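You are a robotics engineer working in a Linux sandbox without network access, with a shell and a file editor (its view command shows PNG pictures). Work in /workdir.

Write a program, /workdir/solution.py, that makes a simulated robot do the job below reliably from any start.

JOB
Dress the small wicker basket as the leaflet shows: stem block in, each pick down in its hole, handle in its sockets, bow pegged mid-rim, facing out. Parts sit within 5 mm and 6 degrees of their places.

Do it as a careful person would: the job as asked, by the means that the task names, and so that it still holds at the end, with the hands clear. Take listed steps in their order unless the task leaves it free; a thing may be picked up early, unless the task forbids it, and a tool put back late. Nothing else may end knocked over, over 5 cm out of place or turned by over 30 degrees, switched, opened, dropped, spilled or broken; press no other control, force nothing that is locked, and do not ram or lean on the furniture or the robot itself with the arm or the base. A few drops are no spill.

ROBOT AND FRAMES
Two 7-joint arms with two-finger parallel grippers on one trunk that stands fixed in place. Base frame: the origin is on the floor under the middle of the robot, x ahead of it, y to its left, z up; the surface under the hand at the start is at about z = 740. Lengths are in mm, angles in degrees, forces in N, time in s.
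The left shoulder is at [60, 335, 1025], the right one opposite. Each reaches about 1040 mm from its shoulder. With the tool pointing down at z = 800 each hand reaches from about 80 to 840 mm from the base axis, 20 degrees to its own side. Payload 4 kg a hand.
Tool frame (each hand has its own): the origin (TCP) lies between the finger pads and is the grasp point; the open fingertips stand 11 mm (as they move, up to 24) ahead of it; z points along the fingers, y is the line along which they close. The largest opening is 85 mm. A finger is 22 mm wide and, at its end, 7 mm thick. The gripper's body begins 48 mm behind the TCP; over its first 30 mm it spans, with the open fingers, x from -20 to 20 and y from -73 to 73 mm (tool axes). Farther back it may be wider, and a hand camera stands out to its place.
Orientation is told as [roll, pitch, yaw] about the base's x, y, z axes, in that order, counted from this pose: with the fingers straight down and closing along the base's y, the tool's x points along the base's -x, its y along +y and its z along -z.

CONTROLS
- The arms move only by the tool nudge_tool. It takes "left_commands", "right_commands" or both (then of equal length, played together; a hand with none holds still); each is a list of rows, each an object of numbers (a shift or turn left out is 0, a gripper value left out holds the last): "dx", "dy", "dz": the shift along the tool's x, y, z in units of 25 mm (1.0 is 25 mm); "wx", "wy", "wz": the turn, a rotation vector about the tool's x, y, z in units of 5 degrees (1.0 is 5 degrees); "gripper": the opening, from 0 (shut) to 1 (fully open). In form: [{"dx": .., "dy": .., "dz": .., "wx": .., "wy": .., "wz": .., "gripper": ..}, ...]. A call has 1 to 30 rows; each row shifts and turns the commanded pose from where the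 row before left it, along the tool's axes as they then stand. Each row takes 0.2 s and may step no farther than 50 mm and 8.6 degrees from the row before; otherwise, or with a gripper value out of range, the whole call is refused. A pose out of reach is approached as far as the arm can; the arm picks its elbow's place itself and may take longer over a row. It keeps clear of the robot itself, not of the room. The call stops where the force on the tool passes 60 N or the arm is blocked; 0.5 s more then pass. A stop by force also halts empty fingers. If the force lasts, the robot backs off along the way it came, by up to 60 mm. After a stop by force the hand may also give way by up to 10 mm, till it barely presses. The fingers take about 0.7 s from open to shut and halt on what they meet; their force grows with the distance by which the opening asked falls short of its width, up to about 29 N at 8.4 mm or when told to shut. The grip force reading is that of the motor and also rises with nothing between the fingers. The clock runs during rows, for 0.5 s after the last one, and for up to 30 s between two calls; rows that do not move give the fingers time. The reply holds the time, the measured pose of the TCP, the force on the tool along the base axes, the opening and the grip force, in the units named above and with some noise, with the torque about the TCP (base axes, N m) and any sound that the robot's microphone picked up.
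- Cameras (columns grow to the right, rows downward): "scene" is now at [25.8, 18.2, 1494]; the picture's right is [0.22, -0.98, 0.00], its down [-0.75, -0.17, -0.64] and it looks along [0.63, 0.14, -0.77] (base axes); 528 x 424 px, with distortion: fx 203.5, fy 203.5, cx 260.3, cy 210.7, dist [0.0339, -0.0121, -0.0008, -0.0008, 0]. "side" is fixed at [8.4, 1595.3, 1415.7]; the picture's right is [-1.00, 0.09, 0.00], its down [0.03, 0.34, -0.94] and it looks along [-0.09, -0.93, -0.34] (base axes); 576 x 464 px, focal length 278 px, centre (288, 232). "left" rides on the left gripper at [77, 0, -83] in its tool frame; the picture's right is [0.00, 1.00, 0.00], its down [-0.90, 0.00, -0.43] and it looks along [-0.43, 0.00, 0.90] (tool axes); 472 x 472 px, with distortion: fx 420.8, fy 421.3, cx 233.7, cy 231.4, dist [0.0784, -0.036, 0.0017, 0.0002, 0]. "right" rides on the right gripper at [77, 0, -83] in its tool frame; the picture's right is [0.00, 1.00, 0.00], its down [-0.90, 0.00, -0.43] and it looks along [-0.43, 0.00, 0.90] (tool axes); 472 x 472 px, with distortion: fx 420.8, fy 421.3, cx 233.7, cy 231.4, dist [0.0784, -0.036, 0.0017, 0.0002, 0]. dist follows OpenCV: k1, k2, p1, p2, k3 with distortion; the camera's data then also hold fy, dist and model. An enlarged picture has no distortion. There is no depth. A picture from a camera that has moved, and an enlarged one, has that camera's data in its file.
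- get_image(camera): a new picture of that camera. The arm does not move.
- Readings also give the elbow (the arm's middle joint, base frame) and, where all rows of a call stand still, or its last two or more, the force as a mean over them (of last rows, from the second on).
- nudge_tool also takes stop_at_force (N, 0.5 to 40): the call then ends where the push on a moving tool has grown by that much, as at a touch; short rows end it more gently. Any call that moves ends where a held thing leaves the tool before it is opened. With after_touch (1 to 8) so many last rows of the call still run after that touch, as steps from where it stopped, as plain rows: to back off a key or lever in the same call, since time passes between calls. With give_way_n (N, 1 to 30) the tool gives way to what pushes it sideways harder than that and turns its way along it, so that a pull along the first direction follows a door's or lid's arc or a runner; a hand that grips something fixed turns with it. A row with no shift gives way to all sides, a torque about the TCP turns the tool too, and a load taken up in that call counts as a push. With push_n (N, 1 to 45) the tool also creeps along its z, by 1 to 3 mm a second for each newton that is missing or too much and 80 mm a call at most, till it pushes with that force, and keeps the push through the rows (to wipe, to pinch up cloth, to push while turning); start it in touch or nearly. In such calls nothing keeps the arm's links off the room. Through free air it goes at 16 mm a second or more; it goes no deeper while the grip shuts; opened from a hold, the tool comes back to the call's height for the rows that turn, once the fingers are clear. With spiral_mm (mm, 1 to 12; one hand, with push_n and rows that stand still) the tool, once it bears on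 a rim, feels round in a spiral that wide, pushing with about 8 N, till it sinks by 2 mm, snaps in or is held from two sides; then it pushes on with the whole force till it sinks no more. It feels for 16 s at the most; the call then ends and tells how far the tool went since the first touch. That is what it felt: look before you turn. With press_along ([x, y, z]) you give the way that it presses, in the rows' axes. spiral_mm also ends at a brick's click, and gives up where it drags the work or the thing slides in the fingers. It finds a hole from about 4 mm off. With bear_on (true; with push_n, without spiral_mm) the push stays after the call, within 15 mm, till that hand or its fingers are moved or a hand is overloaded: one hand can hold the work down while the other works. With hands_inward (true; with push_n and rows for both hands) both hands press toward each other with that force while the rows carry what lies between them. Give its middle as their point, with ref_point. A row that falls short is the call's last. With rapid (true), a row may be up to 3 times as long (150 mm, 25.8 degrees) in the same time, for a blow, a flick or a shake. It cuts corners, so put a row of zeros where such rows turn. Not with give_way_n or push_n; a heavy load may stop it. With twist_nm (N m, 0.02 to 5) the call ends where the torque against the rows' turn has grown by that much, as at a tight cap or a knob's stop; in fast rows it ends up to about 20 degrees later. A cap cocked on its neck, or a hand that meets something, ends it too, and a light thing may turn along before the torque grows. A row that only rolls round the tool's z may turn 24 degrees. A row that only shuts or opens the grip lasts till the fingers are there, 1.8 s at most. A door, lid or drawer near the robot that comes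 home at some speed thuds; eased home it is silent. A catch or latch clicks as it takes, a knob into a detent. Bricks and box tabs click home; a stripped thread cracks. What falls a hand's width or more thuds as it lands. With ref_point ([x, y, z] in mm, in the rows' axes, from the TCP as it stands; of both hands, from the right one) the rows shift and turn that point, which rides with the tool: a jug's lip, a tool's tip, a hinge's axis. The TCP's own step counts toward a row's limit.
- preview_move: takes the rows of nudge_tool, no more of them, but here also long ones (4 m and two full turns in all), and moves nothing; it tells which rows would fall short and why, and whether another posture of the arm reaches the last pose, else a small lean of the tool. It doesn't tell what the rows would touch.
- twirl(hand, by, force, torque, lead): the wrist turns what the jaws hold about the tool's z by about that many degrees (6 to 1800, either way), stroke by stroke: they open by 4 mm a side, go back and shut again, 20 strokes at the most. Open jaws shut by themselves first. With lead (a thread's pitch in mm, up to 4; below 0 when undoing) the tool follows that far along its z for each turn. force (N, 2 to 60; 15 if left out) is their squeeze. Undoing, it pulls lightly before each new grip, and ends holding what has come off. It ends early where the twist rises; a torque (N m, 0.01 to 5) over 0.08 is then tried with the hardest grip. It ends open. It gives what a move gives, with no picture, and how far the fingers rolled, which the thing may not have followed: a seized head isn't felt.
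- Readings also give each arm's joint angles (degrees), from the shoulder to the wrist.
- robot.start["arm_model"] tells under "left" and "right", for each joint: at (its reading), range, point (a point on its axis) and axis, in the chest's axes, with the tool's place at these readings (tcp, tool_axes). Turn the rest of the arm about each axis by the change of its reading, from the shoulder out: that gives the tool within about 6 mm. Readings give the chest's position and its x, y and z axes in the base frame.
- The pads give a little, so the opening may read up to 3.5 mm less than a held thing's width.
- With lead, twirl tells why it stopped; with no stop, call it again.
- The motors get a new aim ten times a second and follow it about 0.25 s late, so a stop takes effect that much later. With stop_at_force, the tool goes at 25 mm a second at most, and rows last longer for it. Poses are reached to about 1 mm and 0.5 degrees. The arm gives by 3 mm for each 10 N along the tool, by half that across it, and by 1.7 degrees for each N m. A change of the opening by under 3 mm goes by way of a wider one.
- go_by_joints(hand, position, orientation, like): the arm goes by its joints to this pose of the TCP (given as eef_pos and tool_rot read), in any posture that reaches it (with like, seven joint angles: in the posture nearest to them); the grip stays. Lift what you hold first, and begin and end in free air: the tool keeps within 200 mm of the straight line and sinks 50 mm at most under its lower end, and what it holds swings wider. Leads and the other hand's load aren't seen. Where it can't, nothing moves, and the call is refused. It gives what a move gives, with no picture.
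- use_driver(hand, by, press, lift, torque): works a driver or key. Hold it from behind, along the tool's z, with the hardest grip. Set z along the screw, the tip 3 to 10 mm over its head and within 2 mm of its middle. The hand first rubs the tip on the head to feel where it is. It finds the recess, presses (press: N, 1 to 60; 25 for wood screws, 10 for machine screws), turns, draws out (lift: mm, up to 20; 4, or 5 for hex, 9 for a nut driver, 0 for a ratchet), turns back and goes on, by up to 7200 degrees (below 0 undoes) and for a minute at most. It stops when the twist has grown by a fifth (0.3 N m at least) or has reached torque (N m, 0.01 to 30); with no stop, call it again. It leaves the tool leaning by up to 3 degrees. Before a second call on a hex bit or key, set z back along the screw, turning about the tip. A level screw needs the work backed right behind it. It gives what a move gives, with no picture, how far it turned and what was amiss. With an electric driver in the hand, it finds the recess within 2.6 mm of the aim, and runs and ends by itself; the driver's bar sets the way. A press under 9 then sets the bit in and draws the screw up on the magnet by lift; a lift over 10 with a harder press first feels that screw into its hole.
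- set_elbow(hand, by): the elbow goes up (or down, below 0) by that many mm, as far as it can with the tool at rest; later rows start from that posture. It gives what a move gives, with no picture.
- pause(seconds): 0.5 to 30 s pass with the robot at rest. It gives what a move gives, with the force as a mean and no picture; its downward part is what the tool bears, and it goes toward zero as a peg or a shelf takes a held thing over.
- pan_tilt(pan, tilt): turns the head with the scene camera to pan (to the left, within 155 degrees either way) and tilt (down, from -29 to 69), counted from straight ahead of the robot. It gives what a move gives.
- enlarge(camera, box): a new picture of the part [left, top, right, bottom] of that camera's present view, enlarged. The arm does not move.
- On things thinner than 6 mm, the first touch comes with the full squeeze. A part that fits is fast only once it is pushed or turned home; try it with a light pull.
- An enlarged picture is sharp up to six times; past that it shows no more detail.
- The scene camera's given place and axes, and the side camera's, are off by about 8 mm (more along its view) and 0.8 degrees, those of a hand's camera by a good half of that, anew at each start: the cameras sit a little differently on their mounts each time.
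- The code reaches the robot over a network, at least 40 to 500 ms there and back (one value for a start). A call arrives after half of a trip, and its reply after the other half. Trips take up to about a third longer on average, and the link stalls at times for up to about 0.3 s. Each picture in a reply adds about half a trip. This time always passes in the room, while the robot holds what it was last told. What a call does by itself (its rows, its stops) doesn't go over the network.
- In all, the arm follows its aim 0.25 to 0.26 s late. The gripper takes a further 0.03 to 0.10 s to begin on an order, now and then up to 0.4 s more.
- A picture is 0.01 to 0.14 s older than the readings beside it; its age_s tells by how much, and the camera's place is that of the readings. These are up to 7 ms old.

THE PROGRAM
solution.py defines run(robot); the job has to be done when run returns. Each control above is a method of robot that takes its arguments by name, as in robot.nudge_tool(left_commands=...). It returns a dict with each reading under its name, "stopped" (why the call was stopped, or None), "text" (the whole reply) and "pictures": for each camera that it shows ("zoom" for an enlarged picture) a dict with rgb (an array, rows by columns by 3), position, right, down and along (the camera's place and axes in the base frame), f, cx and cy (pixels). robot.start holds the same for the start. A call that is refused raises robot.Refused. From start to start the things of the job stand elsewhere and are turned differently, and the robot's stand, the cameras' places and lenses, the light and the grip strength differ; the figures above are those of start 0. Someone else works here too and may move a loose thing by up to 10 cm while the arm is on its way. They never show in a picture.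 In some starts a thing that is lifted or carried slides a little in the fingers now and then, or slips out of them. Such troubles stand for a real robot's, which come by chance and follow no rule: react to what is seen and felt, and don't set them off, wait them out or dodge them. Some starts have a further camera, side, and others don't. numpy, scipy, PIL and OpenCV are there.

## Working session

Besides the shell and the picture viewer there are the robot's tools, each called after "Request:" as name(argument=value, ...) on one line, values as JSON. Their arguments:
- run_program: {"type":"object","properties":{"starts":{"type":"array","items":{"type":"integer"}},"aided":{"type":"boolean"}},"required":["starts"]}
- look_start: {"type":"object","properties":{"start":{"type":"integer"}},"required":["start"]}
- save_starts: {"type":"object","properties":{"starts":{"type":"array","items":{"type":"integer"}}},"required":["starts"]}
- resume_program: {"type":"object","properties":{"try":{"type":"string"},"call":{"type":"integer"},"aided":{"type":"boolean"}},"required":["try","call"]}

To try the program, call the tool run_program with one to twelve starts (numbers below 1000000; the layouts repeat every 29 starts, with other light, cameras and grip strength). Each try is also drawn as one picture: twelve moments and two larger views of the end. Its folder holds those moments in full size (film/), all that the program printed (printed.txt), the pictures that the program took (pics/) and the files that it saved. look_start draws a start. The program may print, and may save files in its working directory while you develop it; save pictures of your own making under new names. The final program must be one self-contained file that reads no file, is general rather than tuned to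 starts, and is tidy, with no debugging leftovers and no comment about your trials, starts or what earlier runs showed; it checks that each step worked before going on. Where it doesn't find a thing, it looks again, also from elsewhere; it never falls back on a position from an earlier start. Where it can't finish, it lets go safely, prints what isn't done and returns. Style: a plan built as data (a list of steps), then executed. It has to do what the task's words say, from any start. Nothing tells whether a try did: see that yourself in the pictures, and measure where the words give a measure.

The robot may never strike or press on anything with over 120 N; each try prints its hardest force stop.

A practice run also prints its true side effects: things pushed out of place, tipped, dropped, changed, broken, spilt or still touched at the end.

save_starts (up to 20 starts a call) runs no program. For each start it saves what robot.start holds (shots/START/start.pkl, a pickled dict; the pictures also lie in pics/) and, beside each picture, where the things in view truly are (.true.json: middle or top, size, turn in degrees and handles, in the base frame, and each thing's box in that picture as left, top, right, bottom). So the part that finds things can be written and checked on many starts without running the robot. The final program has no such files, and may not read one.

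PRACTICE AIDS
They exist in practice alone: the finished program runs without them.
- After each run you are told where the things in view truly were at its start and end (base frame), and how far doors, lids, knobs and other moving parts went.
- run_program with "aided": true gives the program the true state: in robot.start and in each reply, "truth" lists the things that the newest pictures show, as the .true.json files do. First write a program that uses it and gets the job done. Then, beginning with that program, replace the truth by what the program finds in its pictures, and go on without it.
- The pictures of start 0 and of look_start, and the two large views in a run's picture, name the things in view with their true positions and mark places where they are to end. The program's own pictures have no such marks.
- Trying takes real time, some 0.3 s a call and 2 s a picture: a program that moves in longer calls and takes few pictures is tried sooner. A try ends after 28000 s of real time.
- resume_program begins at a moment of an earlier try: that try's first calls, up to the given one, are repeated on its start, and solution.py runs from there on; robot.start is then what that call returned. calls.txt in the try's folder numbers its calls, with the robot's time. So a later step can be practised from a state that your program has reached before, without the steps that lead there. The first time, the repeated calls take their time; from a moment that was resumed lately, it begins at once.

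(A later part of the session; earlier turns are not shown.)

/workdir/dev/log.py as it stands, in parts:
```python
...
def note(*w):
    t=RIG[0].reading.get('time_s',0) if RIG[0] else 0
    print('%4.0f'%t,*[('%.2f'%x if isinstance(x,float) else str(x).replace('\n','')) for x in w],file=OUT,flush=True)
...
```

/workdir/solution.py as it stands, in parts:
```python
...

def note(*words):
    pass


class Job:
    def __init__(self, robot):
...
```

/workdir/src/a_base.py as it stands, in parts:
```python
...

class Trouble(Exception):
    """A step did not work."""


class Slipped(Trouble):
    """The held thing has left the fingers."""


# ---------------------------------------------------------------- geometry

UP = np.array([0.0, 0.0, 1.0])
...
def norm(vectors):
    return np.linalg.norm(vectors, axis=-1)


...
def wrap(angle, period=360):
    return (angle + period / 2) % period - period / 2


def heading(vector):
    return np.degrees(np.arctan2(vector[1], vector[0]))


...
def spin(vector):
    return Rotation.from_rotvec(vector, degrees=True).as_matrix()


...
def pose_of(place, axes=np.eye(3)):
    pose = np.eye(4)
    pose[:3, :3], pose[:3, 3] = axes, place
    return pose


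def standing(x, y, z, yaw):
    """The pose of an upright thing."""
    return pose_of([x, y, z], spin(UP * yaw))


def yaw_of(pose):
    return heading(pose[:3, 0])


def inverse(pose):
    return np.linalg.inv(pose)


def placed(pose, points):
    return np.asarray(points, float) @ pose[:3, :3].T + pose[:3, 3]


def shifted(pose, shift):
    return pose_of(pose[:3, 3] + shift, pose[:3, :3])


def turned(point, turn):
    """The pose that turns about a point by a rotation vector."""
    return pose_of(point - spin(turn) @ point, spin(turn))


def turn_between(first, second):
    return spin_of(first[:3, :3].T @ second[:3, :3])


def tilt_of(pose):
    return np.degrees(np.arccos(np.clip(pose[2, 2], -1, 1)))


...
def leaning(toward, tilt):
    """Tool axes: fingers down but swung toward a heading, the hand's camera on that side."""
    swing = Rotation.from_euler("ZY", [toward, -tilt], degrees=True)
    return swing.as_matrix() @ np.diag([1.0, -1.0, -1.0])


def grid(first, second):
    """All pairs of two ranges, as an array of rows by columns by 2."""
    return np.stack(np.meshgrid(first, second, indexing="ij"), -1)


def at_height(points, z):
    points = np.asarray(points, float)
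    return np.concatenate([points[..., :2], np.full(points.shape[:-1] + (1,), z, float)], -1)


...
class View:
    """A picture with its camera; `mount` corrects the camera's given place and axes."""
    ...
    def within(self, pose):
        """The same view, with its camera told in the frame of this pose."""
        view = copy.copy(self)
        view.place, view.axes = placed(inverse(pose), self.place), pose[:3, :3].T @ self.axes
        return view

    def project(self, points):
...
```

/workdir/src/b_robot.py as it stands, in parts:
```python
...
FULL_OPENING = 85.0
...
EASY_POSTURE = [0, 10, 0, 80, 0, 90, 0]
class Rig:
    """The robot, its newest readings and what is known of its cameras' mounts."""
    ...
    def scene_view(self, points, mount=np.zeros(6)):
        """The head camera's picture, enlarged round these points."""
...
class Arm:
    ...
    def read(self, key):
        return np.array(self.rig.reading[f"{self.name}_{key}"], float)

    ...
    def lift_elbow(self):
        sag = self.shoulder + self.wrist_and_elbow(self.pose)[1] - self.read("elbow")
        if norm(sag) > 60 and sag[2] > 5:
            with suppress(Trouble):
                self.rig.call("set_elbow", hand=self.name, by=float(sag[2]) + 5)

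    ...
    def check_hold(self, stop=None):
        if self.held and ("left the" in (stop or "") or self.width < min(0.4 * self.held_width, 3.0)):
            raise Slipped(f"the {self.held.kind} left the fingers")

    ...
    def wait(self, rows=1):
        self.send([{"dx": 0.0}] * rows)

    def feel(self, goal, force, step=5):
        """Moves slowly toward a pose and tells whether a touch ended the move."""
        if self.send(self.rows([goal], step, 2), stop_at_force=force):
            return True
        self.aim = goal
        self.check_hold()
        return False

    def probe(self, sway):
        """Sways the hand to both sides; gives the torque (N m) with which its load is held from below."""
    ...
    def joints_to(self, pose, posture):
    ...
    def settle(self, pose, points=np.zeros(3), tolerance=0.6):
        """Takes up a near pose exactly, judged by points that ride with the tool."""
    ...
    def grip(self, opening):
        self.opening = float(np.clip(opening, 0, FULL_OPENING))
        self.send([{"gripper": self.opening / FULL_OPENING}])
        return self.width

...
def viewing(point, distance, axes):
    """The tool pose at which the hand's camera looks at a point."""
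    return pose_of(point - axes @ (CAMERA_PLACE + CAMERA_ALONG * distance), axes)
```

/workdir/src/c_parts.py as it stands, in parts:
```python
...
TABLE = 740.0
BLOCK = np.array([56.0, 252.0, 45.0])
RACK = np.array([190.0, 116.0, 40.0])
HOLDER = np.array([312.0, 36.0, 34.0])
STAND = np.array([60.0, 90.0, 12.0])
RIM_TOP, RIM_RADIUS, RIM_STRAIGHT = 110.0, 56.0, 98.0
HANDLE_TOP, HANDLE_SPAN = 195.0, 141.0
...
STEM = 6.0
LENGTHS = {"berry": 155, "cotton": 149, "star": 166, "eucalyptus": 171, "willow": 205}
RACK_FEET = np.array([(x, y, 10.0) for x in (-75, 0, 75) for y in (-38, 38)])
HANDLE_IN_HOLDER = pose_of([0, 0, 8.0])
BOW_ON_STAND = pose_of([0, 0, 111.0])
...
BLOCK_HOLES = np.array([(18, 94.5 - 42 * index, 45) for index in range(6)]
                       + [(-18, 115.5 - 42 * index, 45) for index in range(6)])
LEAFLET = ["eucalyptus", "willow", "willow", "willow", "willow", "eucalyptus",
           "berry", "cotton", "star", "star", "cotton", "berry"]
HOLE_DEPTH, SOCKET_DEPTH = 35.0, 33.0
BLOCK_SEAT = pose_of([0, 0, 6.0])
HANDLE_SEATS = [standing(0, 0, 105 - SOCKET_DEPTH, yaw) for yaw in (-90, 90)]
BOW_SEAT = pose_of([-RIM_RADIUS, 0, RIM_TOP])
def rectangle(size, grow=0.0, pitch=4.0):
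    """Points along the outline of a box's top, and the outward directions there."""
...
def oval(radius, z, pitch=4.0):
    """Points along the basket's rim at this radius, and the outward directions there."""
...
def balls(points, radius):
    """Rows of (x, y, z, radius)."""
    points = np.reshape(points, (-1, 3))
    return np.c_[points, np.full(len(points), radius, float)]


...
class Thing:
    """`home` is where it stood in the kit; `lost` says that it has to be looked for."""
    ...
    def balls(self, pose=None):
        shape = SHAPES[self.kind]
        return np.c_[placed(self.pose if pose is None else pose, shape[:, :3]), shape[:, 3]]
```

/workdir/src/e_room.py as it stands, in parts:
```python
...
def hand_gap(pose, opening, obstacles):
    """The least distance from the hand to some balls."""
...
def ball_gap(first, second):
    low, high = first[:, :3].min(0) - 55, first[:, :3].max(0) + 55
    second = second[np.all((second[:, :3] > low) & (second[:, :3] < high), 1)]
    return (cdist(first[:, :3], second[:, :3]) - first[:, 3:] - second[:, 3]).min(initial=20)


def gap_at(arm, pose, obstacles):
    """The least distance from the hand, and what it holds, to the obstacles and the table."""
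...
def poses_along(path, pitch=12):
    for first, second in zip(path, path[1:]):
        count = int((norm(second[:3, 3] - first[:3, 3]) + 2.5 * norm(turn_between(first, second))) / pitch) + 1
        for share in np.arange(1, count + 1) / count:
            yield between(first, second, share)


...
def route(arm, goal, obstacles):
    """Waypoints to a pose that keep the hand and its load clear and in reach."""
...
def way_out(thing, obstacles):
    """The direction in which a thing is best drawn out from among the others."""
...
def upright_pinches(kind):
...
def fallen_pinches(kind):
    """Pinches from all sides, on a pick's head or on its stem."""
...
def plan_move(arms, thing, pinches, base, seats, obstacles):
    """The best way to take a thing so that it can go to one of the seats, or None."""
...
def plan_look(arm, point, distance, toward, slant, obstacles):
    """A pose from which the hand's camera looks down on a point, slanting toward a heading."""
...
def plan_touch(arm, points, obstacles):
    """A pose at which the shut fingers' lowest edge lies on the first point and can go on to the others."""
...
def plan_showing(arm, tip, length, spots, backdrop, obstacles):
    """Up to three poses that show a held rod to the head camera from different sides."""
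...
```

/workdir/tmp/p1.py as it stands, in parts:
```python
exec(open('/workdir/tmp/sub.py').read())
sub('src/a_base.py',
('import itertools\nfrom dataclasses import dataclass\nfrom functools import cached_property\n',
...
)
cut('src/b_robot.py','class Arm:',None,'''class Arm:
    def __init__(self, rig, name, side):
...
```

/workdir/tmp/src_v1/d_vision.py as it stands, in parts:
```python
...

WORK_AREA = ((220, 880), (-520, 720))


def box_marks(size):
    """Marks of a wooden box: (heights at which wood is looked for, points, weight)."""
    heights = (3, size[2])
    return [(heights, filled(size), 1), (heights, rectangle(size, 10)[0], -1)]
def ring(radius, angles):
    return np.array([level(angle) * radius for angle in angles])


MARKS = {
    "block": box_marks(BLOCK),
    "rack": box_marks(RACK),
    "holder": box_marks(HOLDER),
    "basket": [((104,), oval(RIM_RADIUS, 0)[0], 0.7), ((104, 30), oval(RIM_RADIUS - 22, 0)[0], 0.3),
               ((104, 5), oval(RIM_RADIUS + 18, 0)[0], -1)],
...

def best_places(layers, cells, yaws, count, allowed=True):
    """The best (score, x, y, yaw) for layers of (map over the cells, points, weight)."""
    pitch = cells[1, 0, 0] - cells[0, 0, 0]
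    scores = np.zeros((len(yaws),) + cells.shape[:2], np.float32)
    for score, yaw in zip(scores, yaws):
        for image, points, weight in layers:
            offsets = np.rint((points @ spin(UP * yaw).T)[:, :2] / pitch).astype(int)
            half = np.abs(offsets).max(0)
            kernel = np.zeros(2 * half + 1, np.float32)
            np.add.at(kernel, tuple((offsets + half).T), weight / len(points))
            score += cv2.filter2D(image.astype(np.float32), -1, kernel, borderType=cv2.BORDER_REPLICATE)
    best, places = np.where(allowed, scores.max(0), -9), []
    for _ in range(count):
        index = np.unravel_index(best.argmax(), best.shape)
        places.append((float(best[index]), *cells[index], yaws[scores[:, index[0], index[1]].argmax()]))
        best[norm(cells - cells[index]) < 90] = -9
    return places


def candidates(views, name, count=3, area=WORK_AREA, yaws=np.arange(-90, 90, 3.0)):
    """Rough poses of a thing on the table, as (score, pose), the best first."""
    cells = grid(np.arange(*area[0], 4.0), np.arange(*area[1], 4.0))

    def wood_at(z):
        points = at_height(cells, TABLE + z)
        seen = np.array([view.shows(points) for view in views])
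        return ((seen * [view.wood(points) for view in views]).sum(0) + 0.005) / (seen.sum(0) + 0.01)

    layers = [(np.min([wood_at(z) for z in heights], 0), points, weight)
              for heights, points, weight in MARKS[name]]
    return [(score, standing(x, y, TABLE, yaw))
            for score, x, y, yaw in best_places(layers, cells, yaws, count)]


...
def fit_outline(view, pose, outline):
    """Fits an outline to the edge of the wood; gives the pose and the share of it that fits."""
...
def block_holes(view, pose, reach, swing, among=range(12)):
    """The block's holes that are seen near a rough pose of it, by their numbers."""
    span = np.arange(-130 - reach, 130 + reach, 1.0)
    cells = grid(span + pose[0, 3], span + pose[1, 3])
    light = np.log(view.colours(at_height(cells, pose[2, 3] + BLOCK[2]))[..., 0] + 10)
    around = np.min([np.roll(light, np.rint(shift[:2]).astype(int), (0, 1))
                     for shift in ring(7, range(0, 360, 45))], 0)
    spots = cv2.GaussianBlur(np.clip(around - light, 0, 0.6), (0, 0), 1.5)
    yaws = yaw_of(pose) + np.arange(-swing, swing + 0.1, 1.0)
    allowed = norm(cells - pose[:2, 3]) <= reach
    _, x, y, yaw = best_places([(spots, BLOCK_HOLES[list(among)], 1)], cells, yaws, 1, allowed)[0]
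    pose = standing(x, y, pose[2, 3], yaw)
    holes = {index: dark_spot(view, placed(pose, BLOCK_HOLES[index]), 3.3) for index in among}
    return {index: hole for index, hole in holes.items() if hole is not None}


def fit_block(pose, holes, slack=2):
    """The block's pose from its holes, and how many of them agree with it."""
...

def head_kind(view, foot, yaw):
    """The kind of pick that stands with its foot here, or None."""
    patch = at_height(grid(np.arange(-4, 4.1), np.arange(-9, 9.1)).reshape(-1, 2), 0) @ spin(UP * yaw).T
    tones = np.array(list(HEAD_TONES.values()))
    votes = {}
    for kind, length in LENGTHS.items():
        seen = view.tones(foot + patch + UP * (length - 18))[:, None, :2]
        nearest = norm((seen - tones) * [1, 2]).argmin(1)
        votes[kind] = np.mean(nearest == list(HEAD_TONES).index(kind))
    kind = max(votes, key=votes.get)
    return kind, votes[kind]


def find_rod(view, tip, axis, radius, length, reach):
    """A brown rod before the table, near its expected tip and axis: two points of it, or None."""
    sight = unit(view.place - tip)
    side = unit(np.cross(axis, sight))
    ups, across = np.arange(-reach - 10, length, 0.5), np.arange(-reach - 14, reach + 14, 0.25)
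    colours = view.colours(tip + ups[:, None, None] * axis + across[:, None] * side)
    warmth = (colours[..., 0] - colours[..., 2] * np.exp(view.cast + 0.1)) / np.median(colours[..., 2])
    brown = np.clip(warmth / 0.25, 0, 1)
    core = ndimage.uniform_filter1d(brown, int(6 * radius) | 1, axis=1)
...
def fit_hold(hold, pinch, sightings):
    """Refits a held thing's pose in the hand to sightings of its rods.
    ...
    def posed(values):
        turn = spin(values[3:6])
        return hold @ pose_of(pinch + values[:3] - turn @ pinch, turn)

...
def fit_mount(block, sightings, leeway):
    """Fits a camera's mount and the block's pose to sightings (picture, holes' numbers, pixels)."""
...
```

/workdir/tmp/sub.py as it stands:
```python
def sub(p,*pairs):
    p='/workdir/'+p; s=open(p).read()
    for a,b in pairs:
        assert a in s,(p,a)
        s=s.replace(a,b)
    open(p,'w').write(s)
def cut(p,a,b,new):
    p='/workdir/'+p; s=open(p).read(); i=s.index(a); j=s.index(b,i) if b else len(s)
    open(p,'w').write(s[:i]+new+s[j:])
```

```bash
cd /workdir && cat > tmp/p2.py <<'E'
exec(open('/workdir/tmp/sub.py').read())
sub('src/a_base.py',('''class Slipped(Trouble):
    """The held thing has left the fingers."""


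''',''))
sub('src/b_robot.py',('''            raise Slipped(f"the {self.held.kind} left the fingers")''',
'''            thing, self.held = self.held, None
            thing.pose, thing.lost = self.pose @ self.hold, True
            note("SLIP", stop, self.width, self.pose[:3, 3], thing.pose[:3, 3])
            raise Trouble(f"the {thing.kind} left the fingers")'''))
sub('src/d_vision.py',
('''WORK_AREA = ((220, 880), (-520, 720))
''','''WORK_AREA = ((220, 880), (-520, 720))
HEAD_TONES = {"berry": (1.25, -0.44), "cotton": (0.3, 0.02), "star": (1.35, 0.29),
              "eucalyptus": (0.0, 0.2), "willow": (0.92, 0.53), None: (0.82, 0.08)}
OUTLINES = {"basket": oval(61.5, RIM_TOP - 6), "rack": rectangle(RACK),
            "holder": rectangle(HOLDER), "stand": rectangle(STAND)}
'''),
('''def candidates(views, name, count=3, area=WORK_AREA, yaws=np.arange(-90, 90, 3.0)):
    """Rough poses of a thing on the table, as (score, pose), the best first."""
    cells = grid(np.arange(*area[0], 4.0), np.arange(*area[1], 4.0))
''','''def candidates(views, kind, count, area=WORK_AREA, taken=()):
    """Rough poses of a thing on the table, away from the places that are taken, the best first."""
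    cells = grid(np.arange(*area[0], 4.0), np.arange(*area[1], 4.0))
    yaws = np.arange(-36, 37, 6.0) if kind == "stand" else np.arange(-90, 90, 3.0)
    allowed = np.all([norm(cells - place[:2]) > 55 for place in taken], 0)
'''),
('''              for heights, points, weight in MARKS[name]]
    return [(score, standing(x, y, TABLE, yaw))
            for score, x, y, yaw in best_places(layers, cells, yaws, count)]''',
'''              for heights, points, weight in MARKS[kind]]
    return [standing(x, y, TABLE, yaw) for x, y, yaw in best_places(layers, cells, yaws, count, allowed)]'''),
('''count, allowed=True):
    """The best (score, x, y, yaw) for''','''count, allowed):
    """The best (x, y, yaw) for'''),
('places.append((float(best[index]), *cells[index],','places.append((*cells[index],'),
('    _, x, y, yaw = best_places([(spots','    x, y, yaw = best_places([(spots'),
)
cut('src/d_vision.py','def head_kind(','def find_rod(','''def fit_held_block(view, pose):
    """The pose of the block in the fingers, which may have tipped about its pinch; None if unseen."""
    found = []
    for tip in (0, -4, 4, -8, 8, -12, 12):
        tipped = pose @ turned(UP * BLOCK[2], [tip, 0, 0])
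        holes = block_holes(view.within(tipped), np.eye(4), 15, 2)
        found.append((fit_block(np.eye(4), holes, 1.5)[1], tipped, holes))
        if found[-1][0] >= max(6, len(holes)):
            break
    count, tipped, holes = max(found, key=lambda option: option[0])
    if count < 4:
        return None
    pixels, leeway = view.project(placed(tipped, list(holes.values()))), np.array([1, 10, 5, 8, 1, 1])

    def posed(values):
        return tipped @ pose_of(values[:3]) @ turned(UP * BLOCK[2], values[3:])

    fit = least_squares(lambda values: np.r_[
        (view.project(placed(posed(values), BLOCK_HOLES[list(holes)])) - pixels).ravel(), values / leeway],
        np.zeros(6), loss="soft_l1")
    return posed(fit.x)


def head_shares(view, pose):
    """For each kind of pick, how much it looks as if one stood at this pose."""
    patch = at_height(grid(np.arange(-4, 4.1), np.arange(-9, 9.1)).reshape(-1, 2), 0)
    tones = np.array(list(HEAD_TONES.values()))
    shares = {}
    for kind, length in LENGTHS.items():
        seen = view.tones(placed(pose, patch + UP * (length - 18)))[:, None, :2]
        shares[kind] = np.mean(norm((seen - tones) * [1, 2]).argmin(1) == list(HEAD_TONES).index(kind))
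    return shares


''')
sub('src/d_vision.py',('''        turn = spin(values[3:6])
        return hold @ pose_of(pinch + values[:3] - turn @ pinch, turn)''','''        return hold @ pose_of(values[:3]) @ turned(pinch, values[3:6])'''))
E
python tmp/p2.py
cat > src/f_job.py <<'E'


# ---------------------------------------------------------------- moving about and looking

class Room:
    """The robot and the things that it knows of."""

    def __init__(self, robot):
        self.rig = Rig(robot)
        self.arms = self.rig.arms
        self.things = []

    def add(self, kind, pose, support=None):
        self.things.append(Thing(kind, pose, pose, support))
        return self.things[-1]

    def relocate(self, thing, pose):
        """Notes a thing's new pose; what stands in it goes along."""
        change = pose @ inverse(thing.pose)
        thing.pose = pose
        for other in self.things:
            if other.support is thing:
                self.relocate(other, change @ other.pose)

    def standing_things(self, *ignored):
        ignored += tuple(arm.held for arm in self.arms)
        return [thing for thing in self.things if not thing.lost and thing not in ignored]

    def obstacles(self, *ignored):
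        return np.vstack([np.zeros((0, 4))] + [thing.balls() for thing in self.standing_things(*ignored)])

    def on_table(self, points):
        """Whether points lie over the stretch of table that the racks mark out."""
        corners = np.vstack([placed(thing.pose, OUTLINES["rack"][0]) for thing in self.things
                             if thing.kind == "rack"])[:, :2]
        return np.all((points[..., :2] > corners.min(0) - 12) & (points[..., :2] < corners.max(0) + 12))

    def nearest_arm(self, point):
        return min(self.arms, key=lambda arm: norm(arm.shoulder - point))

    def park(self, arm):
        if norm(arm.aim[:3, 3] - arm.rest[:3, 3]) > 20:
            arm.move(*route(arm, arm.rest, self.obstacles()))
            arm.lift_elbow()

    def park_both(self):
        for arm in self.arms:
            self.park(arm)

    def travel(self, arm, pose):
        for other in self.arms:
            if other is not arm:
                self.park(other)
        arm.move(*route(arm, pose, self.obstacles()), step=30 if arm.held else 45)

    def look(self, arm, point, distance, toward, slant=0):
        self.travel(arm, plan_look(arm, point, distance, toward, slant, self.obstacles()))
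        if arm.held is None:
            arm.lift_elbow()
            if arm.opening < FULL_OPENING:
                arm.grip(FULL_OPENING)
        return arm.view()

    def look_round(self, point, distance):
        """Views of a point from as many sides as can be reached."""
        arm, views = self.nearest_arm(point), []
        facing = heading(point - arm.shoulder) / 2
        for swing, slant in ((0, -22), (-70, 28), (0, 32), (70, 28), (0, 0)):
            with suppress(Trouble):
                views.append(self.look(arm, point, distance, facing + swing, slant))
        return views

    def get_ready(self):
        for arm in self.arms:
            arm.move(shifted(arm.aim, UP * max(0, arm.rest[2, 3] - 20 - arm.aim[2, 3])))
        for arm in self.arms:
            arm.joints_to(arm.rest, EASY_POSTURE)


# ---------------------------------------------------------------- finding the things

# The swing and tilt of the hand, the camera's distance, and the place looked at beside the block's middle.
CALIBRATION_VIEWS = [(0, 25, 330, 0, 0), (-55, 25, 330, 50, 30), (55, 25, 330, -40, -30),
                     (25, 48, 340, 0, 0), (-25, 5, 340, 0, 0), (0, 25, 440, 70, -50)]
LOOK_DISTANCES = {"rack": 420, "holder": 450, "stand": 370, "basket": 340}
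SEARCH_PLACES = [np.array([x, y, TABLE + 40]) for x, ys in ((470, (-300, -20, 260, 520)), (680, (420, 130, -160)))
                 for y in ys]


class Finder(Room):
    def __init__(self, robot):
        super().__init__(robot)
        self.block = self.basket = self.handle = self.bow = None
        self.survey = []

    def take_survey(self):
        """Pictures of the whole work area from the head."""
        self.park_both()
        (near, far), (right, left) = WORK_AREA
        edges = np.linspace(right, left, 4)
        self.survey = [self.rig.scene_view([(near, y, TABLE) for y in sides]
                                           + [(far, y, TABLE + 110) for y in sides]).picture
                       for sides in zip(edges, edges[1:])]

    def rough_poses(self, kind, *ignored):
        """Places where a thing may be: by the head's pictures, by new ones, and by the hands' cameras."""
        taken = [thing.pose[:3, 3] for thing in self.standing_things(*ignored) if thing.kind in MARKS]
        for fresh in (False, True) if self.survey else (True,):
            if fresh:
                self.take_survey()
            views = [View(picture, self.arms[0].scene_mount) for picture in self.survey]
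            yield from candidates(views, kind, 2, taken=taken)
        for place in SEARCH_PLACES:
            with suppress(Trouble):
                views.append(self.look(self.nearest_arm(place), place, 540, 0))
        yield from candidates(views[len(self.survey):], kind, 4, taken=taken)

    def search_block(self):
        """Finds the block anywhere on the table; gives the arm that saw it and its pose."""
        self.survey = []
        for rough in self.rough_poses("block", self.block):
            arm = self.nearest_arm(rough[:3, 3])
            with suppress(Trouble):
                view = self.look(arm, placed(rough, UP * BLOCK[2]), 360, yaw_of(rough))
                pose, count = fit_block(rough, block_holes(view, rough, 50, 8), 6)
                if count >= 8:
                    return arm, pose
        raise Trouble("the stem block is not to be seen")

    def calibrate(self):
        """Finds the block and learns on its holes how the cameras really sit."""
        first, pose = self.search_block()
        for arm in sorted(self.arms, key=lambda arm: arm is not first):
            pose = self.calibrate_arm(arm, pose)
        self.block = self.add("block", standing(*pose[:2, 3], TABLE, yaw_of(pose)))

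    def calibrate_arm(self, arm, block):
        def sighting(view):
            holes = block_holes(view, block, 30, 3)
            if fit_block(block, holes, 7)[1] < max(5, len(holes)):
                return []
            return [(view.picture, list(holes), view.project(list(holes.values())))]

        sightings = []
        top = placed(block, UP * BLOCK[2])
        facing = heading(top - arm.shoulder) / 2
        for swing, tilt, distance, x, y in CALIBRATION_VIEWS:
            poses = [viewing(top + [x, y, 0], distance,
                             leaning(facing + swing * share - arm.side * turn, tilt + lean))
                     for lean in (0, 10, -10) for share, turn in ((1, 0), (1, 20), (0.5, 20), (0, 30))]
            poses = [shifted(pose, UP * max(0, TABLE + 255 - pose[2, 3])) for pose in poses]
            for pose in [pose for pose in poses if arm.reach(pose) > 10][:3]:
                with suppress(Trouble):
                    self.travel(arm, pose)
                    sightings += sighting(arm.view())
                    break
        if len(sightings) < 4:
            raise Trouble("too few views of the block's holes")
        mount, block, scatter = fit_mount(block, sightings, np.array([5, 5, 5, .5, .5, .5, 50, 50, 3, 10]))
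        note("calibrated", arm.name, len(sightings), mount, block[:3, 3], yaw_of(block), scatter)
        if scatter > 0.6:
            raise Trouble("the views of the block do not agree")
        arm.mount = mount
        self.park(arm)
        sightings = sighting(self.rig.scene_view(placed(block, rectangle(BLOCK, 25)[0])))
        if not sightings:
            raise Trouble("the head camera does not show the block's holes")
        arm.scene_mount = fit_mount(block, sightings, np.array([8, 8, 14, .8, .8, .8] + [0.01] * 4))[0]
        return block

    def outline_pose(self, arm, kind, rough, point=None):
        """Looks down on a thing's rough place and fits its outline: the pose and the view, or None."""
        outline = OUTLINES[kind]
        for slant in (0, 15):
            point = placed(rough, UP * outline[0][0, 2]) if point is None or slant else point
            view = self.look(arm, point, LOOK_DISTANCES[kind], wrap(yaw_of(rough), 180), slant)
            pose, share = fit_outline(view, rough, outline)
            note(kind, pose[:3, 3], yaw_of(pose), share)
            if share > 0.42 and norm(pose[:2, 3] - rough[:2, 3]) < 15:
                return pose, view
            rough = candidates([view], kind, 1, [(middle - 130, middle + 130) for middle in rough[:2, 3]])[0]
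        return None

    def search(self, kind, *ignored):
        """Finds a thing anywhere on the table by its outline; gives its pose and a view of it."""
        for rough in self.rough_poses(kind, *ignored):
            with suppress(Trouble):
                found = self.outline_pose(self.nearest_arm(rough[:3, 3]), kind, rough)
                if found and all(norm(thing.pose[:2, 3] - found[0][:2, 3]) > 55
                                 for thing in self.standing_things(*ignored) if thing.kind == kind):
                    return found
        raise Trouble(f"the {kind} is not to be seen")

    def find_rack(self):
        pose, view = self.search("rack")
        feet = [pose @ pose_of(foot) for foot in RACK_FEET]
        shares = np.array([list(head_shares(view, foot).values()) for foot in feet])
        note("heads", [list(LENGTHS)[i][:3] for i in shares.argmax(1)], shares.max(1))
        if shares.max(1).min() < 0.6:
            views = [view] + self.look_round(placed(pose, UP * 100), 360)
            shares = np.mean([[list(head_shares(view, foot).values()) for foot in feet] for view in views], 0)
        if np.sum(shares.max(1) > 0.4) < 4:
            raise Trouble("the rack's picks are not to be seen")
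        rack = self.add("rack", pose)
        for foot, share in zip(feet, shares):
            if share.max() > 0.3:
                self.add(list(LENGTHS)[share.argmax()], foot, rack)

    def find_handle(self):
        holder = self.add("holder", self.search("holder")[0])
        self.handle = self.add("handle", holder.pose @ HANDLE_IN_HOLDER, holder)

    def find_bow(self):
        stand = self.add("stand", self.search("stand")[0])
        self.bow = self.add("bow", stand.pose @ BOW_ON_STAND, stand)

    def find_basket(self):
        self.basket = self.add("basket", self.search("basket")[0])

    def locate_basket(self, arm, point=None):
        """Notes where the basket, and all that is in it, stands now; gives a view of it."""
        found = self.outline_pose(arm, "basket", self.basket.pose, point)
        if not found and arm.held is None:
            self.survey = []
            found = self.outline_pose(arm, "basket", self.search("basket", self.basket, self.block)[0])
        if not found:
            raise Trouble("the basket is not to be seen")
        self.relocate(self.basket, found[0])
        return found[1]

    def locate_block(self, arm):
        """Notes where the block lies now, on the table or in the basket."""
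        block = self.block
        last = standing(*block.pose[:2, 3], TABLE, yaw_of(block.pose))
        seat = self.basket.pose @ BLOCK_SEAT
        inside = norm(last[:2, 3] - seat[:2, 3]) < 60
        view = self.look(arm, placed(last, UP * BLOCK[2]), 360, yaw_of(last))
        options = [(seat, 25, 8, self.basket)] * int(inside) + [(last, 30, 8, None), (last, 110, 30, None)]
        for rough, reach, swing, support in options:
            pose, count = fit_block(rough, block_holes(view, rough, reach, swing), 3)
            note("block", pose[:3, 3], yaw_of(pose), count)
            if count >= 8:
                block.pose, block.support, block.lost = pose, support, False
                return
        block.lost = True
        block.pose = self.search_block()[1]
        raise Trouble("the stem block was not where it had been")

    def locate_hole(self, arm, number):
        """Shifts the block's noted pose so that this hole is where the hand's camera sees it."""
        block = self.block
        view = self.locate_basket(arm, placed(block.pose, BLOCK_HOLES[number] * [1, 0.7, 1]))
        holes = block_holes(view, block.pose, 5, 0, [index for index in range(12) if index not in self.planted])
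        shifts = {index: hole - placed(block.pose, BLOCK_HOLES[index]) for index, hole in holes.items()}
        note("hole", number, len(holes), shifts.get(number))
        if number in shifts or len(shifts) > 1:
            self.relocate(block, shifted(block.pose, shifts.get(number, np.median(list(shifts.values()), 0))))

    def find_fallen(self, thing, *places):
        raise Trouble("no finder")


# ---------------------------------------------------------------- handling

# What goes into holes: the rods' tips, their radius, the length that shows, and the holes' depth.
RODS = {"handle": (np.array([(HANDLE_SPAN, 0, 0), (-HANDLE_SPAN, 0, 0)]), 4.5, 26, SOCKET_DEPTH),
        **dict.fromkeys(LENGTHS, (np.zeros((1, 3)), STEM / 2, 75, HOLE_DEPTH))}
HOVER = 112


class Hands(Finder):
    def __init__(self, robot):
        super().__init__(robot)
        self.move = None
        self.backdrop = None

    def holding(self):
        return self.move is not None and self.move.arm.held is not None

    def take(self, move):
        arm, thing, pinch = move.arm, move.thing, move.pinch
        tool = thing.pose @ pinch.tool
        over = shifted(tool, move.ways[0] * 60)
        note("take", thing.kind, arm.name, "az", heading(pinch.tool[:3, 1]) + 90, "tilt", 180 - tilt_of(pinch.tool),
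             "at", pinch.point[2], "drop", move.drop, "base", move.base and move.base.kind)
        arm.grip(pinch.width + pinch.room)
        self.travel(arm, over)
        if thing is self.block and fit_block(thing.pose, block_holes(arm.view(), thing.pose, 2.5, 1))[1] < 4:
            raise Trouble("the stem block has been moved")
        arm.feel(tool, 5)
        stopped = norm(arm.pose[:3, 3] - tool[:3, 3]) > 5
        if not stopped:
            arm.settle(tool, tolerance=1.0)
            arm.grip(0)
        note("gripped", stopped, arm.width, arm.read("wrist_force"))
        if stopped or not max(1.5, 0.3 * pinch.width) < arm.width < pinch.width + 7:
            thing.lost = True
            arm.grip(pinch.width + pinch.room)
            arm.move(over, step=15)
            raise Trouble(f"the fingers did not get the {thing.kind}")
        lifted = shifted(tool, way_out(thing, self.obstacles(thing)) * 36)
        arm.held, arm.hold, arm.held_width = thing, inverse(arm.pose) @ thing.pose, arm.width
        self.move, thing.support = move, None
        arm.move(*poses_along([tool, lifted], 10), shifted(lifted, UP * 34), step=18)

    def release(self, move):
        arm = move.arm
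        move.thing.pose, move.thing.support, arm.held = move.goal, move.base, None
        arm.grip(move.pinch.width + 6)
        arm.wait(2)
        arm.move(shifted(arm.aim, move.ways[1] * 60), step=15)

    def lay_down(self, move):
        tool = move.goal @ inverse(move.arm.hold)
        self.travel(move.arm, shifted(tool, UP * 50))
        move.arm.feel(shifted(tool, UP * move.drop), 3)
        move.thing.lost = True
        self.release(move)

    def table_places(self, thing, turns):
        """Free poses for a thing on the table before the basket, the roomiest first."""
        obstacles, options = self.obstacles(thing), []
        for turn, ahead, aside in itertools.product(turns, range(100, 241, 20), range(-90, 91, 30)):
            shape = thing.balls(pose_of(np.zeros(3), turn))
            place = placed(self.basket.pose, [-ahead, aside, 0]) - shape[:, :3].mean(0)
            pose = pose_of(at_height(place, TABLE + 1 - (shape[:, 2] - shape[:, 3]).min()), turn)
            shape = thing.balls(pose)
            if self.on_table(shape):
                gaps = cdist(shape[:, :2], obstacles[:, :2]) - shape[:, 3:] - obstacles[:, 3]
                options.append((min(gaps.min(), 60) - 0.05 * ahead - 0.02 * abs(aside), pose))
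        return [pose for _, pose in sorted(options, key=lambda option: -option[0])]

    def choose_move(self, thing, base, seats):
        """A move to one of the seats or, for a fallen pick, to a place from which there is one."""
        obstacles = self.obstacles(thing)
        rolls = [standing(0, 0, 0, yaw) for yaw in range(0, 360, 15)]

        def fallen_move(pick):
            if pick.kind == "star" and tilt_of(pick.pose) < 80:
                return None
            turns = rolls[::12] if pick.kind == "star" else rolls
            return plan_move(self.arms, pick, fallen_pinches(pick.kind), base,
                             [seats[0] @ turn for turn in turns], obstacles)

        if thing.pose is thing.home or thing.kind not in LENGTHS:
            move = plan_move(self.arms, thing, upright_pinches(thing.kind), base, seats, obstacles)
        else:
            move = fallen_move(thing)
            for toward in (-45, 45, -70, 70, -20, 20, -90, 90) if move is None else ():
                for place in self.table_places(thing, [lying(thing.kind, toward)])[:1]:
                    if fallen_move(Thing(thing.kind, place, None)):
                        move = plan_move(self.arms, thing, fallen_pinches(thing.kind), None,
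                                         [place @ roll for roll in rolls], obstacles)
                if move:
                    break
        if move is None:
            thing.lost = thing.pose is not thing.home
            raise Trouble(f"no way to take the {thing.kind} and set it down")
        return move

    def get(self, thing, base, seats, aim):
        """Gets a thing into a hand so that it can go to one of its seats; `aim` looks at its place."""
        for _ in range(4):
            if not self.holding():
                if thing.lost:
                    self.find_fallen(thing)
                move = self.choose_move(thing, base, seats)
                if move.base:
                    aim(move.arm)
                self.take(move)
            if self.move.base:
                return self.move
            self.lay_down(self.move)
        raise Trouble(f"the {thing.kind} does not come to lie so that it can be set in")

    def measure_hold(self, move):
        """Shows a held thing's rods to the head camera and corrects its pose in the hand.

        Gives how far the tips were from where they had been thought to be.
        """
        arm, (tips, radius, length, _) = move.arm, RODS[move.thing.kind]
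        spots = [placed(self.basket.pose, [-ahead, aside * arm.side, 30])
                 for aside in (40, 90, 0, -50) for ahead in (135, 160, 200)]
        backdrop = View(self.backdrop, arm.scene_mount)
        before = placed(arm.hold, tips)
        for reach in (26, 45, 26):
            sightings = []
            for tip in tips:
                for pose in plan_showing(arm, tip, length, spots, backdrop, self.obstacles()):
                    self.travel(arm, pose)
                    arm.lift_elbow()
                    arm.wait()
                    thing = arm.pose @ arm.hold
                    view = self.rig.scene_view(placed(thing, [tip - UP * 50, tip + UP * (length + 30)]),
                                               arm.scene_mount)
                    view.cast = backdrop.cast
                    seen = find_rod(view, placed(thing, tip), thing[:3, 2], radius, length, reach)
                    if seen:
                        sightings.append((arm.pose, view.place, tip, seen))
            note("sightings", len(sightings))
            if len(sightings) >= 2 * len(tips):
                hold, misfit = fit_hold(arm.hold, move.pinch.point, sightings)
                note("hold", placed(inverse(arm.hold) @ hold, tips) - tips, misfit)
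                arm.hold = hold
                if misfit < 0.7:
                    break
        else:
            raise Trouble(f"the held {move.thing.kind} cannot be measured")
        return norm(placed(arm.hold, tips) - before).max()

    def insert(self, move, sway, aim):
        """Lowers the held thing's rods into their holes, feels that they are in, and lets go.

        Gives the height over its seat at which it was let go.
        """
        arm, (tips, _, _, depth) = move.arm, RODS[move.thing.kind]
        offsets = [np.zeros(3)]
        if move.misses or move.thing.pose is not move.thing.home:
            if self.measure_hold(move) < 3 and move.misses:
                aim(arm)
                offsets += list(ring(3, range(0, 360, 60)))
        tool, points = move.goal @ inverse(arm.hold), placed(arm.hold, tips)
        self.travel(arm, shifted(tool, UP * HOVER))
        move.misses += 1
        inside = max(depth + 8, TABLE + RIM_TOP - 7 - move.goal[2, 3])
        for offset in offsets if not arm.feel(shifted(tool, UP * inside), 4) else ():
            arm.settle(shifted(tool, offset + UP * (depth + 5)), points)
            arm.feel(shifted(tool, offset + UP * (move.drop or -6)), 4, step=3)
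            height = (placed(arm.pose, points) - placed(tool, points))[:, 2].mean()
            note("in", (placed(arm.pose, points) - placed(tool, points)).mean(0))
            if height < depth - 7:
                if arm.probe(self.basket.pose[:3, :3] @ sway) < 0.1:
                    break
                self.release(move)
                return height
        arm.move(shifted(arm.aim, UP * (tool[2, 3] + HOVER - arm.aim[2, 3])), step=15)
        raise Trouble(f"the {move.thing.kind} missed its hole")

    def touch(self, arm, thing, top, force=5, shift=np.zeros(3)):
        """Presses on a thing's top with the shut fingers, and drags it by a shift.

        Gives how far over the point `top` it was met.
        """
        pose = plan_touch(arm, [top, top + shift], self.obstacles(thing))
        arm.grip(0)
        self.travel(arm, shifted(pose, UP * 32))
        met = arm.feel(shifted(pose, UP * -12), force, step=4)
        height = arm.pose[2, 3] - pose[2, 3] if met else -np.inf
        note("touch", height)
        if met and shift.any():
            arm.feel(shifted(arm.aim, UP * -4), force, step=1)
            arm.move(shifted(arm.aim, shift), step=3)
        arm.move(shifted(arm.aim, UP * 70), step=20)
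        return height

    def press_home(self, arm, thing, height):
        """Feels that a thing that has been let go stands at its full depth."""
        top = placed(thing.pose, UP * height)
        above = self.touch(arm, thing, top)
        if above > 3.5:
            above = self.touch(arm, thing, top, 12)
        if not -10 < above <= 3.5:
            thing.lost, thing.support = True, None
            raise Trouble(f"the {thing.kind} does not stand at its depth")

    def back_off(self):
        """After a trouble, raises each hand that is near to something."""
        for arm in self.arms:
            arm.aim = arm.pose
            poses = [shifted(arm.aim, UP * rise) for rise in range(0, 151, 15)]
            free = [pose for pose in poses if gap_at(arm, pose, self.obstacles()) > 12 and arm.reach(pose) > -10]
            if free and free[0] is not poses[0]:
                arm.move(free[0], step=15)

    def let_go(self):
        """Lays on the table what a hand still holds."""
        if self.holding():
            move = self.move
            self.back_off()
            turn = (move.arm.pose @ move.arm.hold)[:3, :3]
            places = [place for place in self.table_places(move.thing, [turn])
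                      if move.arm.reach(place @ inverse(move.arm.hold)) > 0]
            if not places:
                raise Trouble(f"no room to lay the {move.thing.kind} down")
            move.base, move.seat, move.drop, move.ways = None, places[0], -8, (UP, UP)
            self.lay_down(move)


# ---------------------------------------------------------------- the steps

class Job(Hands):
    def __init__(self, robot):
        super().__init__(robot)
        self.picks = {}
        self.planted = set()

    def free_block(self, arm):
        """Drags the block to where the fingers have room beside it."""
        block, obstacles = self.block, self.obstacles(self.block)

        def merit(shift):
            pose = shifted(block.pose, shift)
            room = hand_gap(pose @ upright_pinches("block")[0].tool, 66, obstacles)
            gap = min(room, ball_gap(block.balls(pose), obstacles), 8)
            return gap - 0.03 * norm(shift) - 100 * (not self.on_table(pose[:3, 3] - [10, 0, 0]))

        shifts = at_height(grid(np.arange(-70, 71, 5), np.arange(-90, 91, 10)).reshape(-1, 2), 0)
        self.touch(arm, block, placed(block.pose, UP * BLOCK[2]), 6, max(shifts, key=merit))

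    def fetch_block(self):
        """Takes the block, unless it lies in the basket."""
        block = self.block
        arm = self.nearest_arm(self.basket.pose[:3, 3])
        for _ in range(4):
            self.locate_basket(arm)
            self.locate_block(arm)
            if block.support:
                return
            move = plan_move(self.arms, block, upright_pinches("block"), self.basket, [BLOCK_SEAT],
                             self.obstacles(block))
            if move is None:
                self.free_block(arm)
            elif move.arm is arm:
                return self.take(move)
            else:
                arm = move.arm
        raise Trouble("the fingers find no room beside the stem block")

    def lower_block(self, move):
        arm = move.arm
        self.travel(arm, shifted(move.goal @ inverse(arm.hold), UP * 120))
        view = arm.view()
        seen = fit_held_block(view, arm.pose @ arm.hold)
        note("held block", seen is not None and (inverse(arm.pose @ arm.hold) @ seen)[:3, 3],
             seen is not None and turn_between(arm.pose @ arm.hold, seen))
        if seen is not None:
            arm.hold = inverse(arm.pose) @ seen
        pose, share = fit_outline(view, self.basket.pose, OUTLINES["basket"])
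        note("hover", share, pose[:3, 3] - self.basket.pose[:3, 3])
        if move.misses or share < 0.25 or norm(pose[:3, 3] - self.basket.pose[:3, 3]) > 3:
            self.locate_basket(arm)
        move.misses += 1
        tool = move.goal @ inverse(arm.hold)
        self.travel(arm, shifted(tool, UP * 116))
        arm.feel(shifted(tool, UP * move.drop), 5)
        if arm.pose[2, 3] - tool[2, 3] > move.drop + 10:
            raise Trouble("the stem block met the basket")
        arm.settle(arm.aim)
        self.release(move)

    def seat_block(self):
        block = self.block
        if not self.holding():
            self.fetch_block()
        if self.holding():
            self.lower_block(self.move)
        arm = self.nearest_arm(self.basket.pose[:3, 3])
        for _ in range(4):
            self.locate_basket(arm)
            self.locate_block(arm)
            seat = self.basket.pose @ BLOCK_SEAT
            ends = [(0, y, BLOCK[2]) for y in (-90, 90)]
            errors = placed(seat, ends) - placed(block.pose, ends)
            note("seated", errors)
            if norm(errors).max() < 2.5:
                self.park_both()
                corners = [(x, y, 0) for x in (-290, 0) for y in (-200, 200)]
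                self.backdrop = self.rig.scene_view(placed(self.basket.pose, corners)).picture
                return
            if not block.support:
                break
            worst = norm(errors).argmax()
            self.touch(arm, block, placed(block.pose, ends[worst]) * 0.7 + placed(block.pose, ends).mean(0) * 0.3,
                       5, errors[worst])
        raise Trouble("the stem block does not lie on the basket's floor")

    def plant(self, number):
        seat = pose_of(BLOCK_HOLES[number] - UP * HOLE_DEPTH)
        goal = self.block.pose @ seat
        if number not in self.picks:
            free = [thing for thing in self.things
                    if thing.kind == LEAFLET[number] and thing not in self.picks.values()]
            if not free:
                raise Trouble(f"no {LEAFLET[number]} pick is left")
            self.picks[number] = min(free, key=lambda thing: norm(thing.pose[:3, 3] - goal[:3, 3]))
        pick = self.picks[number]
        if pick.lost:
            self.find_fallen(pick, (self.block, seat))
        if pick.support is self.block:
            self.press_home(self.nearest_arm(goal[:3, 3]), pick, LENGTHS[pick.kind])
        else:
            def aim(arm):
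                self.locate_hole(arm, number)

            move = self.get(pick, self.block, [seat], aim)
            if self.insert(move, [0, 3, 0], aim) > 3.5:
                self.press_home(move.arm, pick, LENGTHS[pick.kind])
        self.planted.add(number)

    def check_picks(self):
        """Sees that each pick stands in its hole, and sets in again those that do not."""
        view = self.locate_basket(self.nearest_arm(self.basket.pose[:3, 3]))
        for number in sorted(self.planted):
            pick = self.picks[number]
            note(pick.kind, head_shares(view, pick.pose)[pick.kind])
            if head_shares(view, pick.pose)[pick.kind] < 0.25:
                pick.lost, pick.support = True, None
                self.planted.remove(number)
        for number in sorted(set(range(12)) - self.planted):
            self.plant(number)

    def fit_handle(self):
        handle, arm = self.handle, self.nearest_arm(self.basket.pose[:3, 3])
        if handle.lost:
            self.find_fallen(handle, *[(self.basket, seat) for seat in HANDLE_SEATS])
        if handle.support is not self.basket:
            move = self.get(handle, self.basket, HANDLE_SEATS, self.locate_basket)
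            self.insert(move, [3, 0, 0], self.locate_basket)
            arm = move.arm
        self.press_home(arm, handle, HANDLE_TOP + 7)

    def lower_bow(self, move):
        """Feels for the rim with the peg's slot and lets go where it has gone down over it."""
        arm, lowest = move.arm, (38, None)
        if move.misses:
            self.locate_basket(arm)
        move.misses += 1

        def lower(across, twist):
            tool = move.goal @ standing(across, 0, 0, twist) @ inverse(arm.hold)
            arm.move(shifted(arm.aim, UP * max(0, tool[2, 3] + 58 - arm.aim[2, 3])), step=15)
            arm.settle(shifted(tool, UP * max(58, arm.aim[2, 3] - tool[2, 3] - 30)), tolerance=1.0)
            met = arm.feel(shifted(tool, UP * -7), 3, step=4)
            note("bow in", across, twist, met, arm.pose[:3, 3] - tool[:3, 3])
            return arm.pose[2, 3] - tool[2, 3] if met else np.inf

        self.travel(arm, shifted(move.goal @ inverse(arm.hold), UP * HOVER))
        for offset in ((0, 0), (-5, 0), (5, 0), (0, 12), (0, -12), (-10, 0), (10, 0)):
            height = lower(*offset)
            if height < 6:
                return self.release(move)
            lowest = min(lowest, (height, offset), key=lambda option: option[0])
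        if lowest[1] is None or lower(*lowest[1]) > 38:
            raise Trouble("the bow's peg missed the rim")
        self.release(move)

    def peg_bow(self):
        """Pegs the bow, then takes its knob again and lays the peg's outer leg flat to the wall."""
        bow = self.bow
        if bow.lost:
            self.find_fallen(bow, (self.basket, BOW_SEAT))
        if bow.support is not self.basket:
            self.lower_bow(self.get(bow, self.basket, [BOW_SEAT], self.locate_basket))
        hanging, snug = (BOW_SEAT @ pose_of([across, 0, 0], spin([0, -lean, 0]))
                         for across, lean in ((-0.5, 8), (3, 5)))
        bow.pose = self.basket.pose @ hanging
        move = plan_move(self.arms, bow, upright_pinches("bow"), self.basket, [snug], self.obstacles(bow))
        if move is None:
            raise Trouble("the bow's knob is out of reach")
        arm, tool = move.arm, bow.pose @ move.pinch.tool
        arm.grip(move.pinch.width + move.pinch.room)
        self.travel(arm, shifted(tool, UP * 40))
        stopped = arm.feel(tool, 4)
        if not stopped:
            arm.settle(tool)
            arm.grip(0)
        note("knob", stopped, arm.width)
        if stopped or abs(arm.width - move.pinch.width) > 2.5:
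            arm.grip(move.pinch.width + move.pinch.room)
            bow.lost, bow.support = True, None
            raise Trouble("the bow's knob is not at its place")
        arm.settle(move.goal @ move.pinch.tool)
        self.release(move)
        arm.view()
E
cat > src/g_plan.py <<'E'


# ---------------------------------------------------------------- the plan

ATTEMPTS = 7
PICK_ORDER = (2, 3, 1, 4, 0, 5, 7, 10, 6, 11, 9, 8)


@dataclass
class Step:
    """The steps after a `vital` one cannot be taken without it."""
    name: str
    action: callable
    arguments: tuple = ()
    vital: bool = True


PLAN = [
    Step("getting ready", Job.get_ready),
    Step("finding the stem block", Job.calibrate),
    Step("finding the first rack", Job.find_rack),
    Step("finding the second rack", Job.find_rack),
    Step("finding the handle", Job.find_handle),
    Step("finding the bow", Job.find_bow),
    Step("finding the basket", Job.find_basket),
    Step("stem block in", Job.seat_block),
    *[Step(f"{LEAFLET[number]} pick in hole {number + 1}", Job.plant, (number,), vital=False)
      for number in PICK_ORDER],
    Step("all picks down in their holes", Job.check_picks, vital=False),
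    Step("handle in its sockets", Job.fit_handle, vital=False),
    Step("bow pegged mid-rim", Job.peg_bow, vital=False),
]


def carry_out(job, name, action, arguments=(), attempts=ATTEMPTS):
    """Tries an action until it works, and tells whether it did."""
    for attempt in range(attempts):
        try:
            if attempt:
                with suppress(Trouble):
                    job.back_off()
            action(job, *arguments)
            return True
        except Trouble as trouble:
            print(f"{name}: {trouble}")
            note("TROUBLE", trouble)
    return False


def run(robot):
    job, undone = Job(robot), list(PLAN)
    for step in PLAN:
        if carry_out(job, step.name, step.action, step.arguments):
            undone.remove(step)
        elif not carry_out(job, "letting go", Job.let_go) or step.vital:
            break
    carry_out(job, "clearing the hands", Job.park_both)
    print("Not done: " + "; ".join(step.name for step in undone) if undone else "The basket is dressed.")
E
cat >> src/c_parts.py <<'E'


def lying(kind, toward):
    """The axes of a pick that lies on the table with its tip toward a heading."""
    rise = 0 if kind == "star" else np.degrees(14 / (LENGTHS[kind] - 25))
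    return spin(UP * toward) @ spin([0, rise - 90, 0])
E
python - <<'E'
exec(open('/workdir/tmp/sub.py').read())
sub('src/a_base.py',('class Trouble(Exception):','def note(*words):\n    pass\n\n\nclass Trouble(Exception):'))
E
```

```text
(no output)
```

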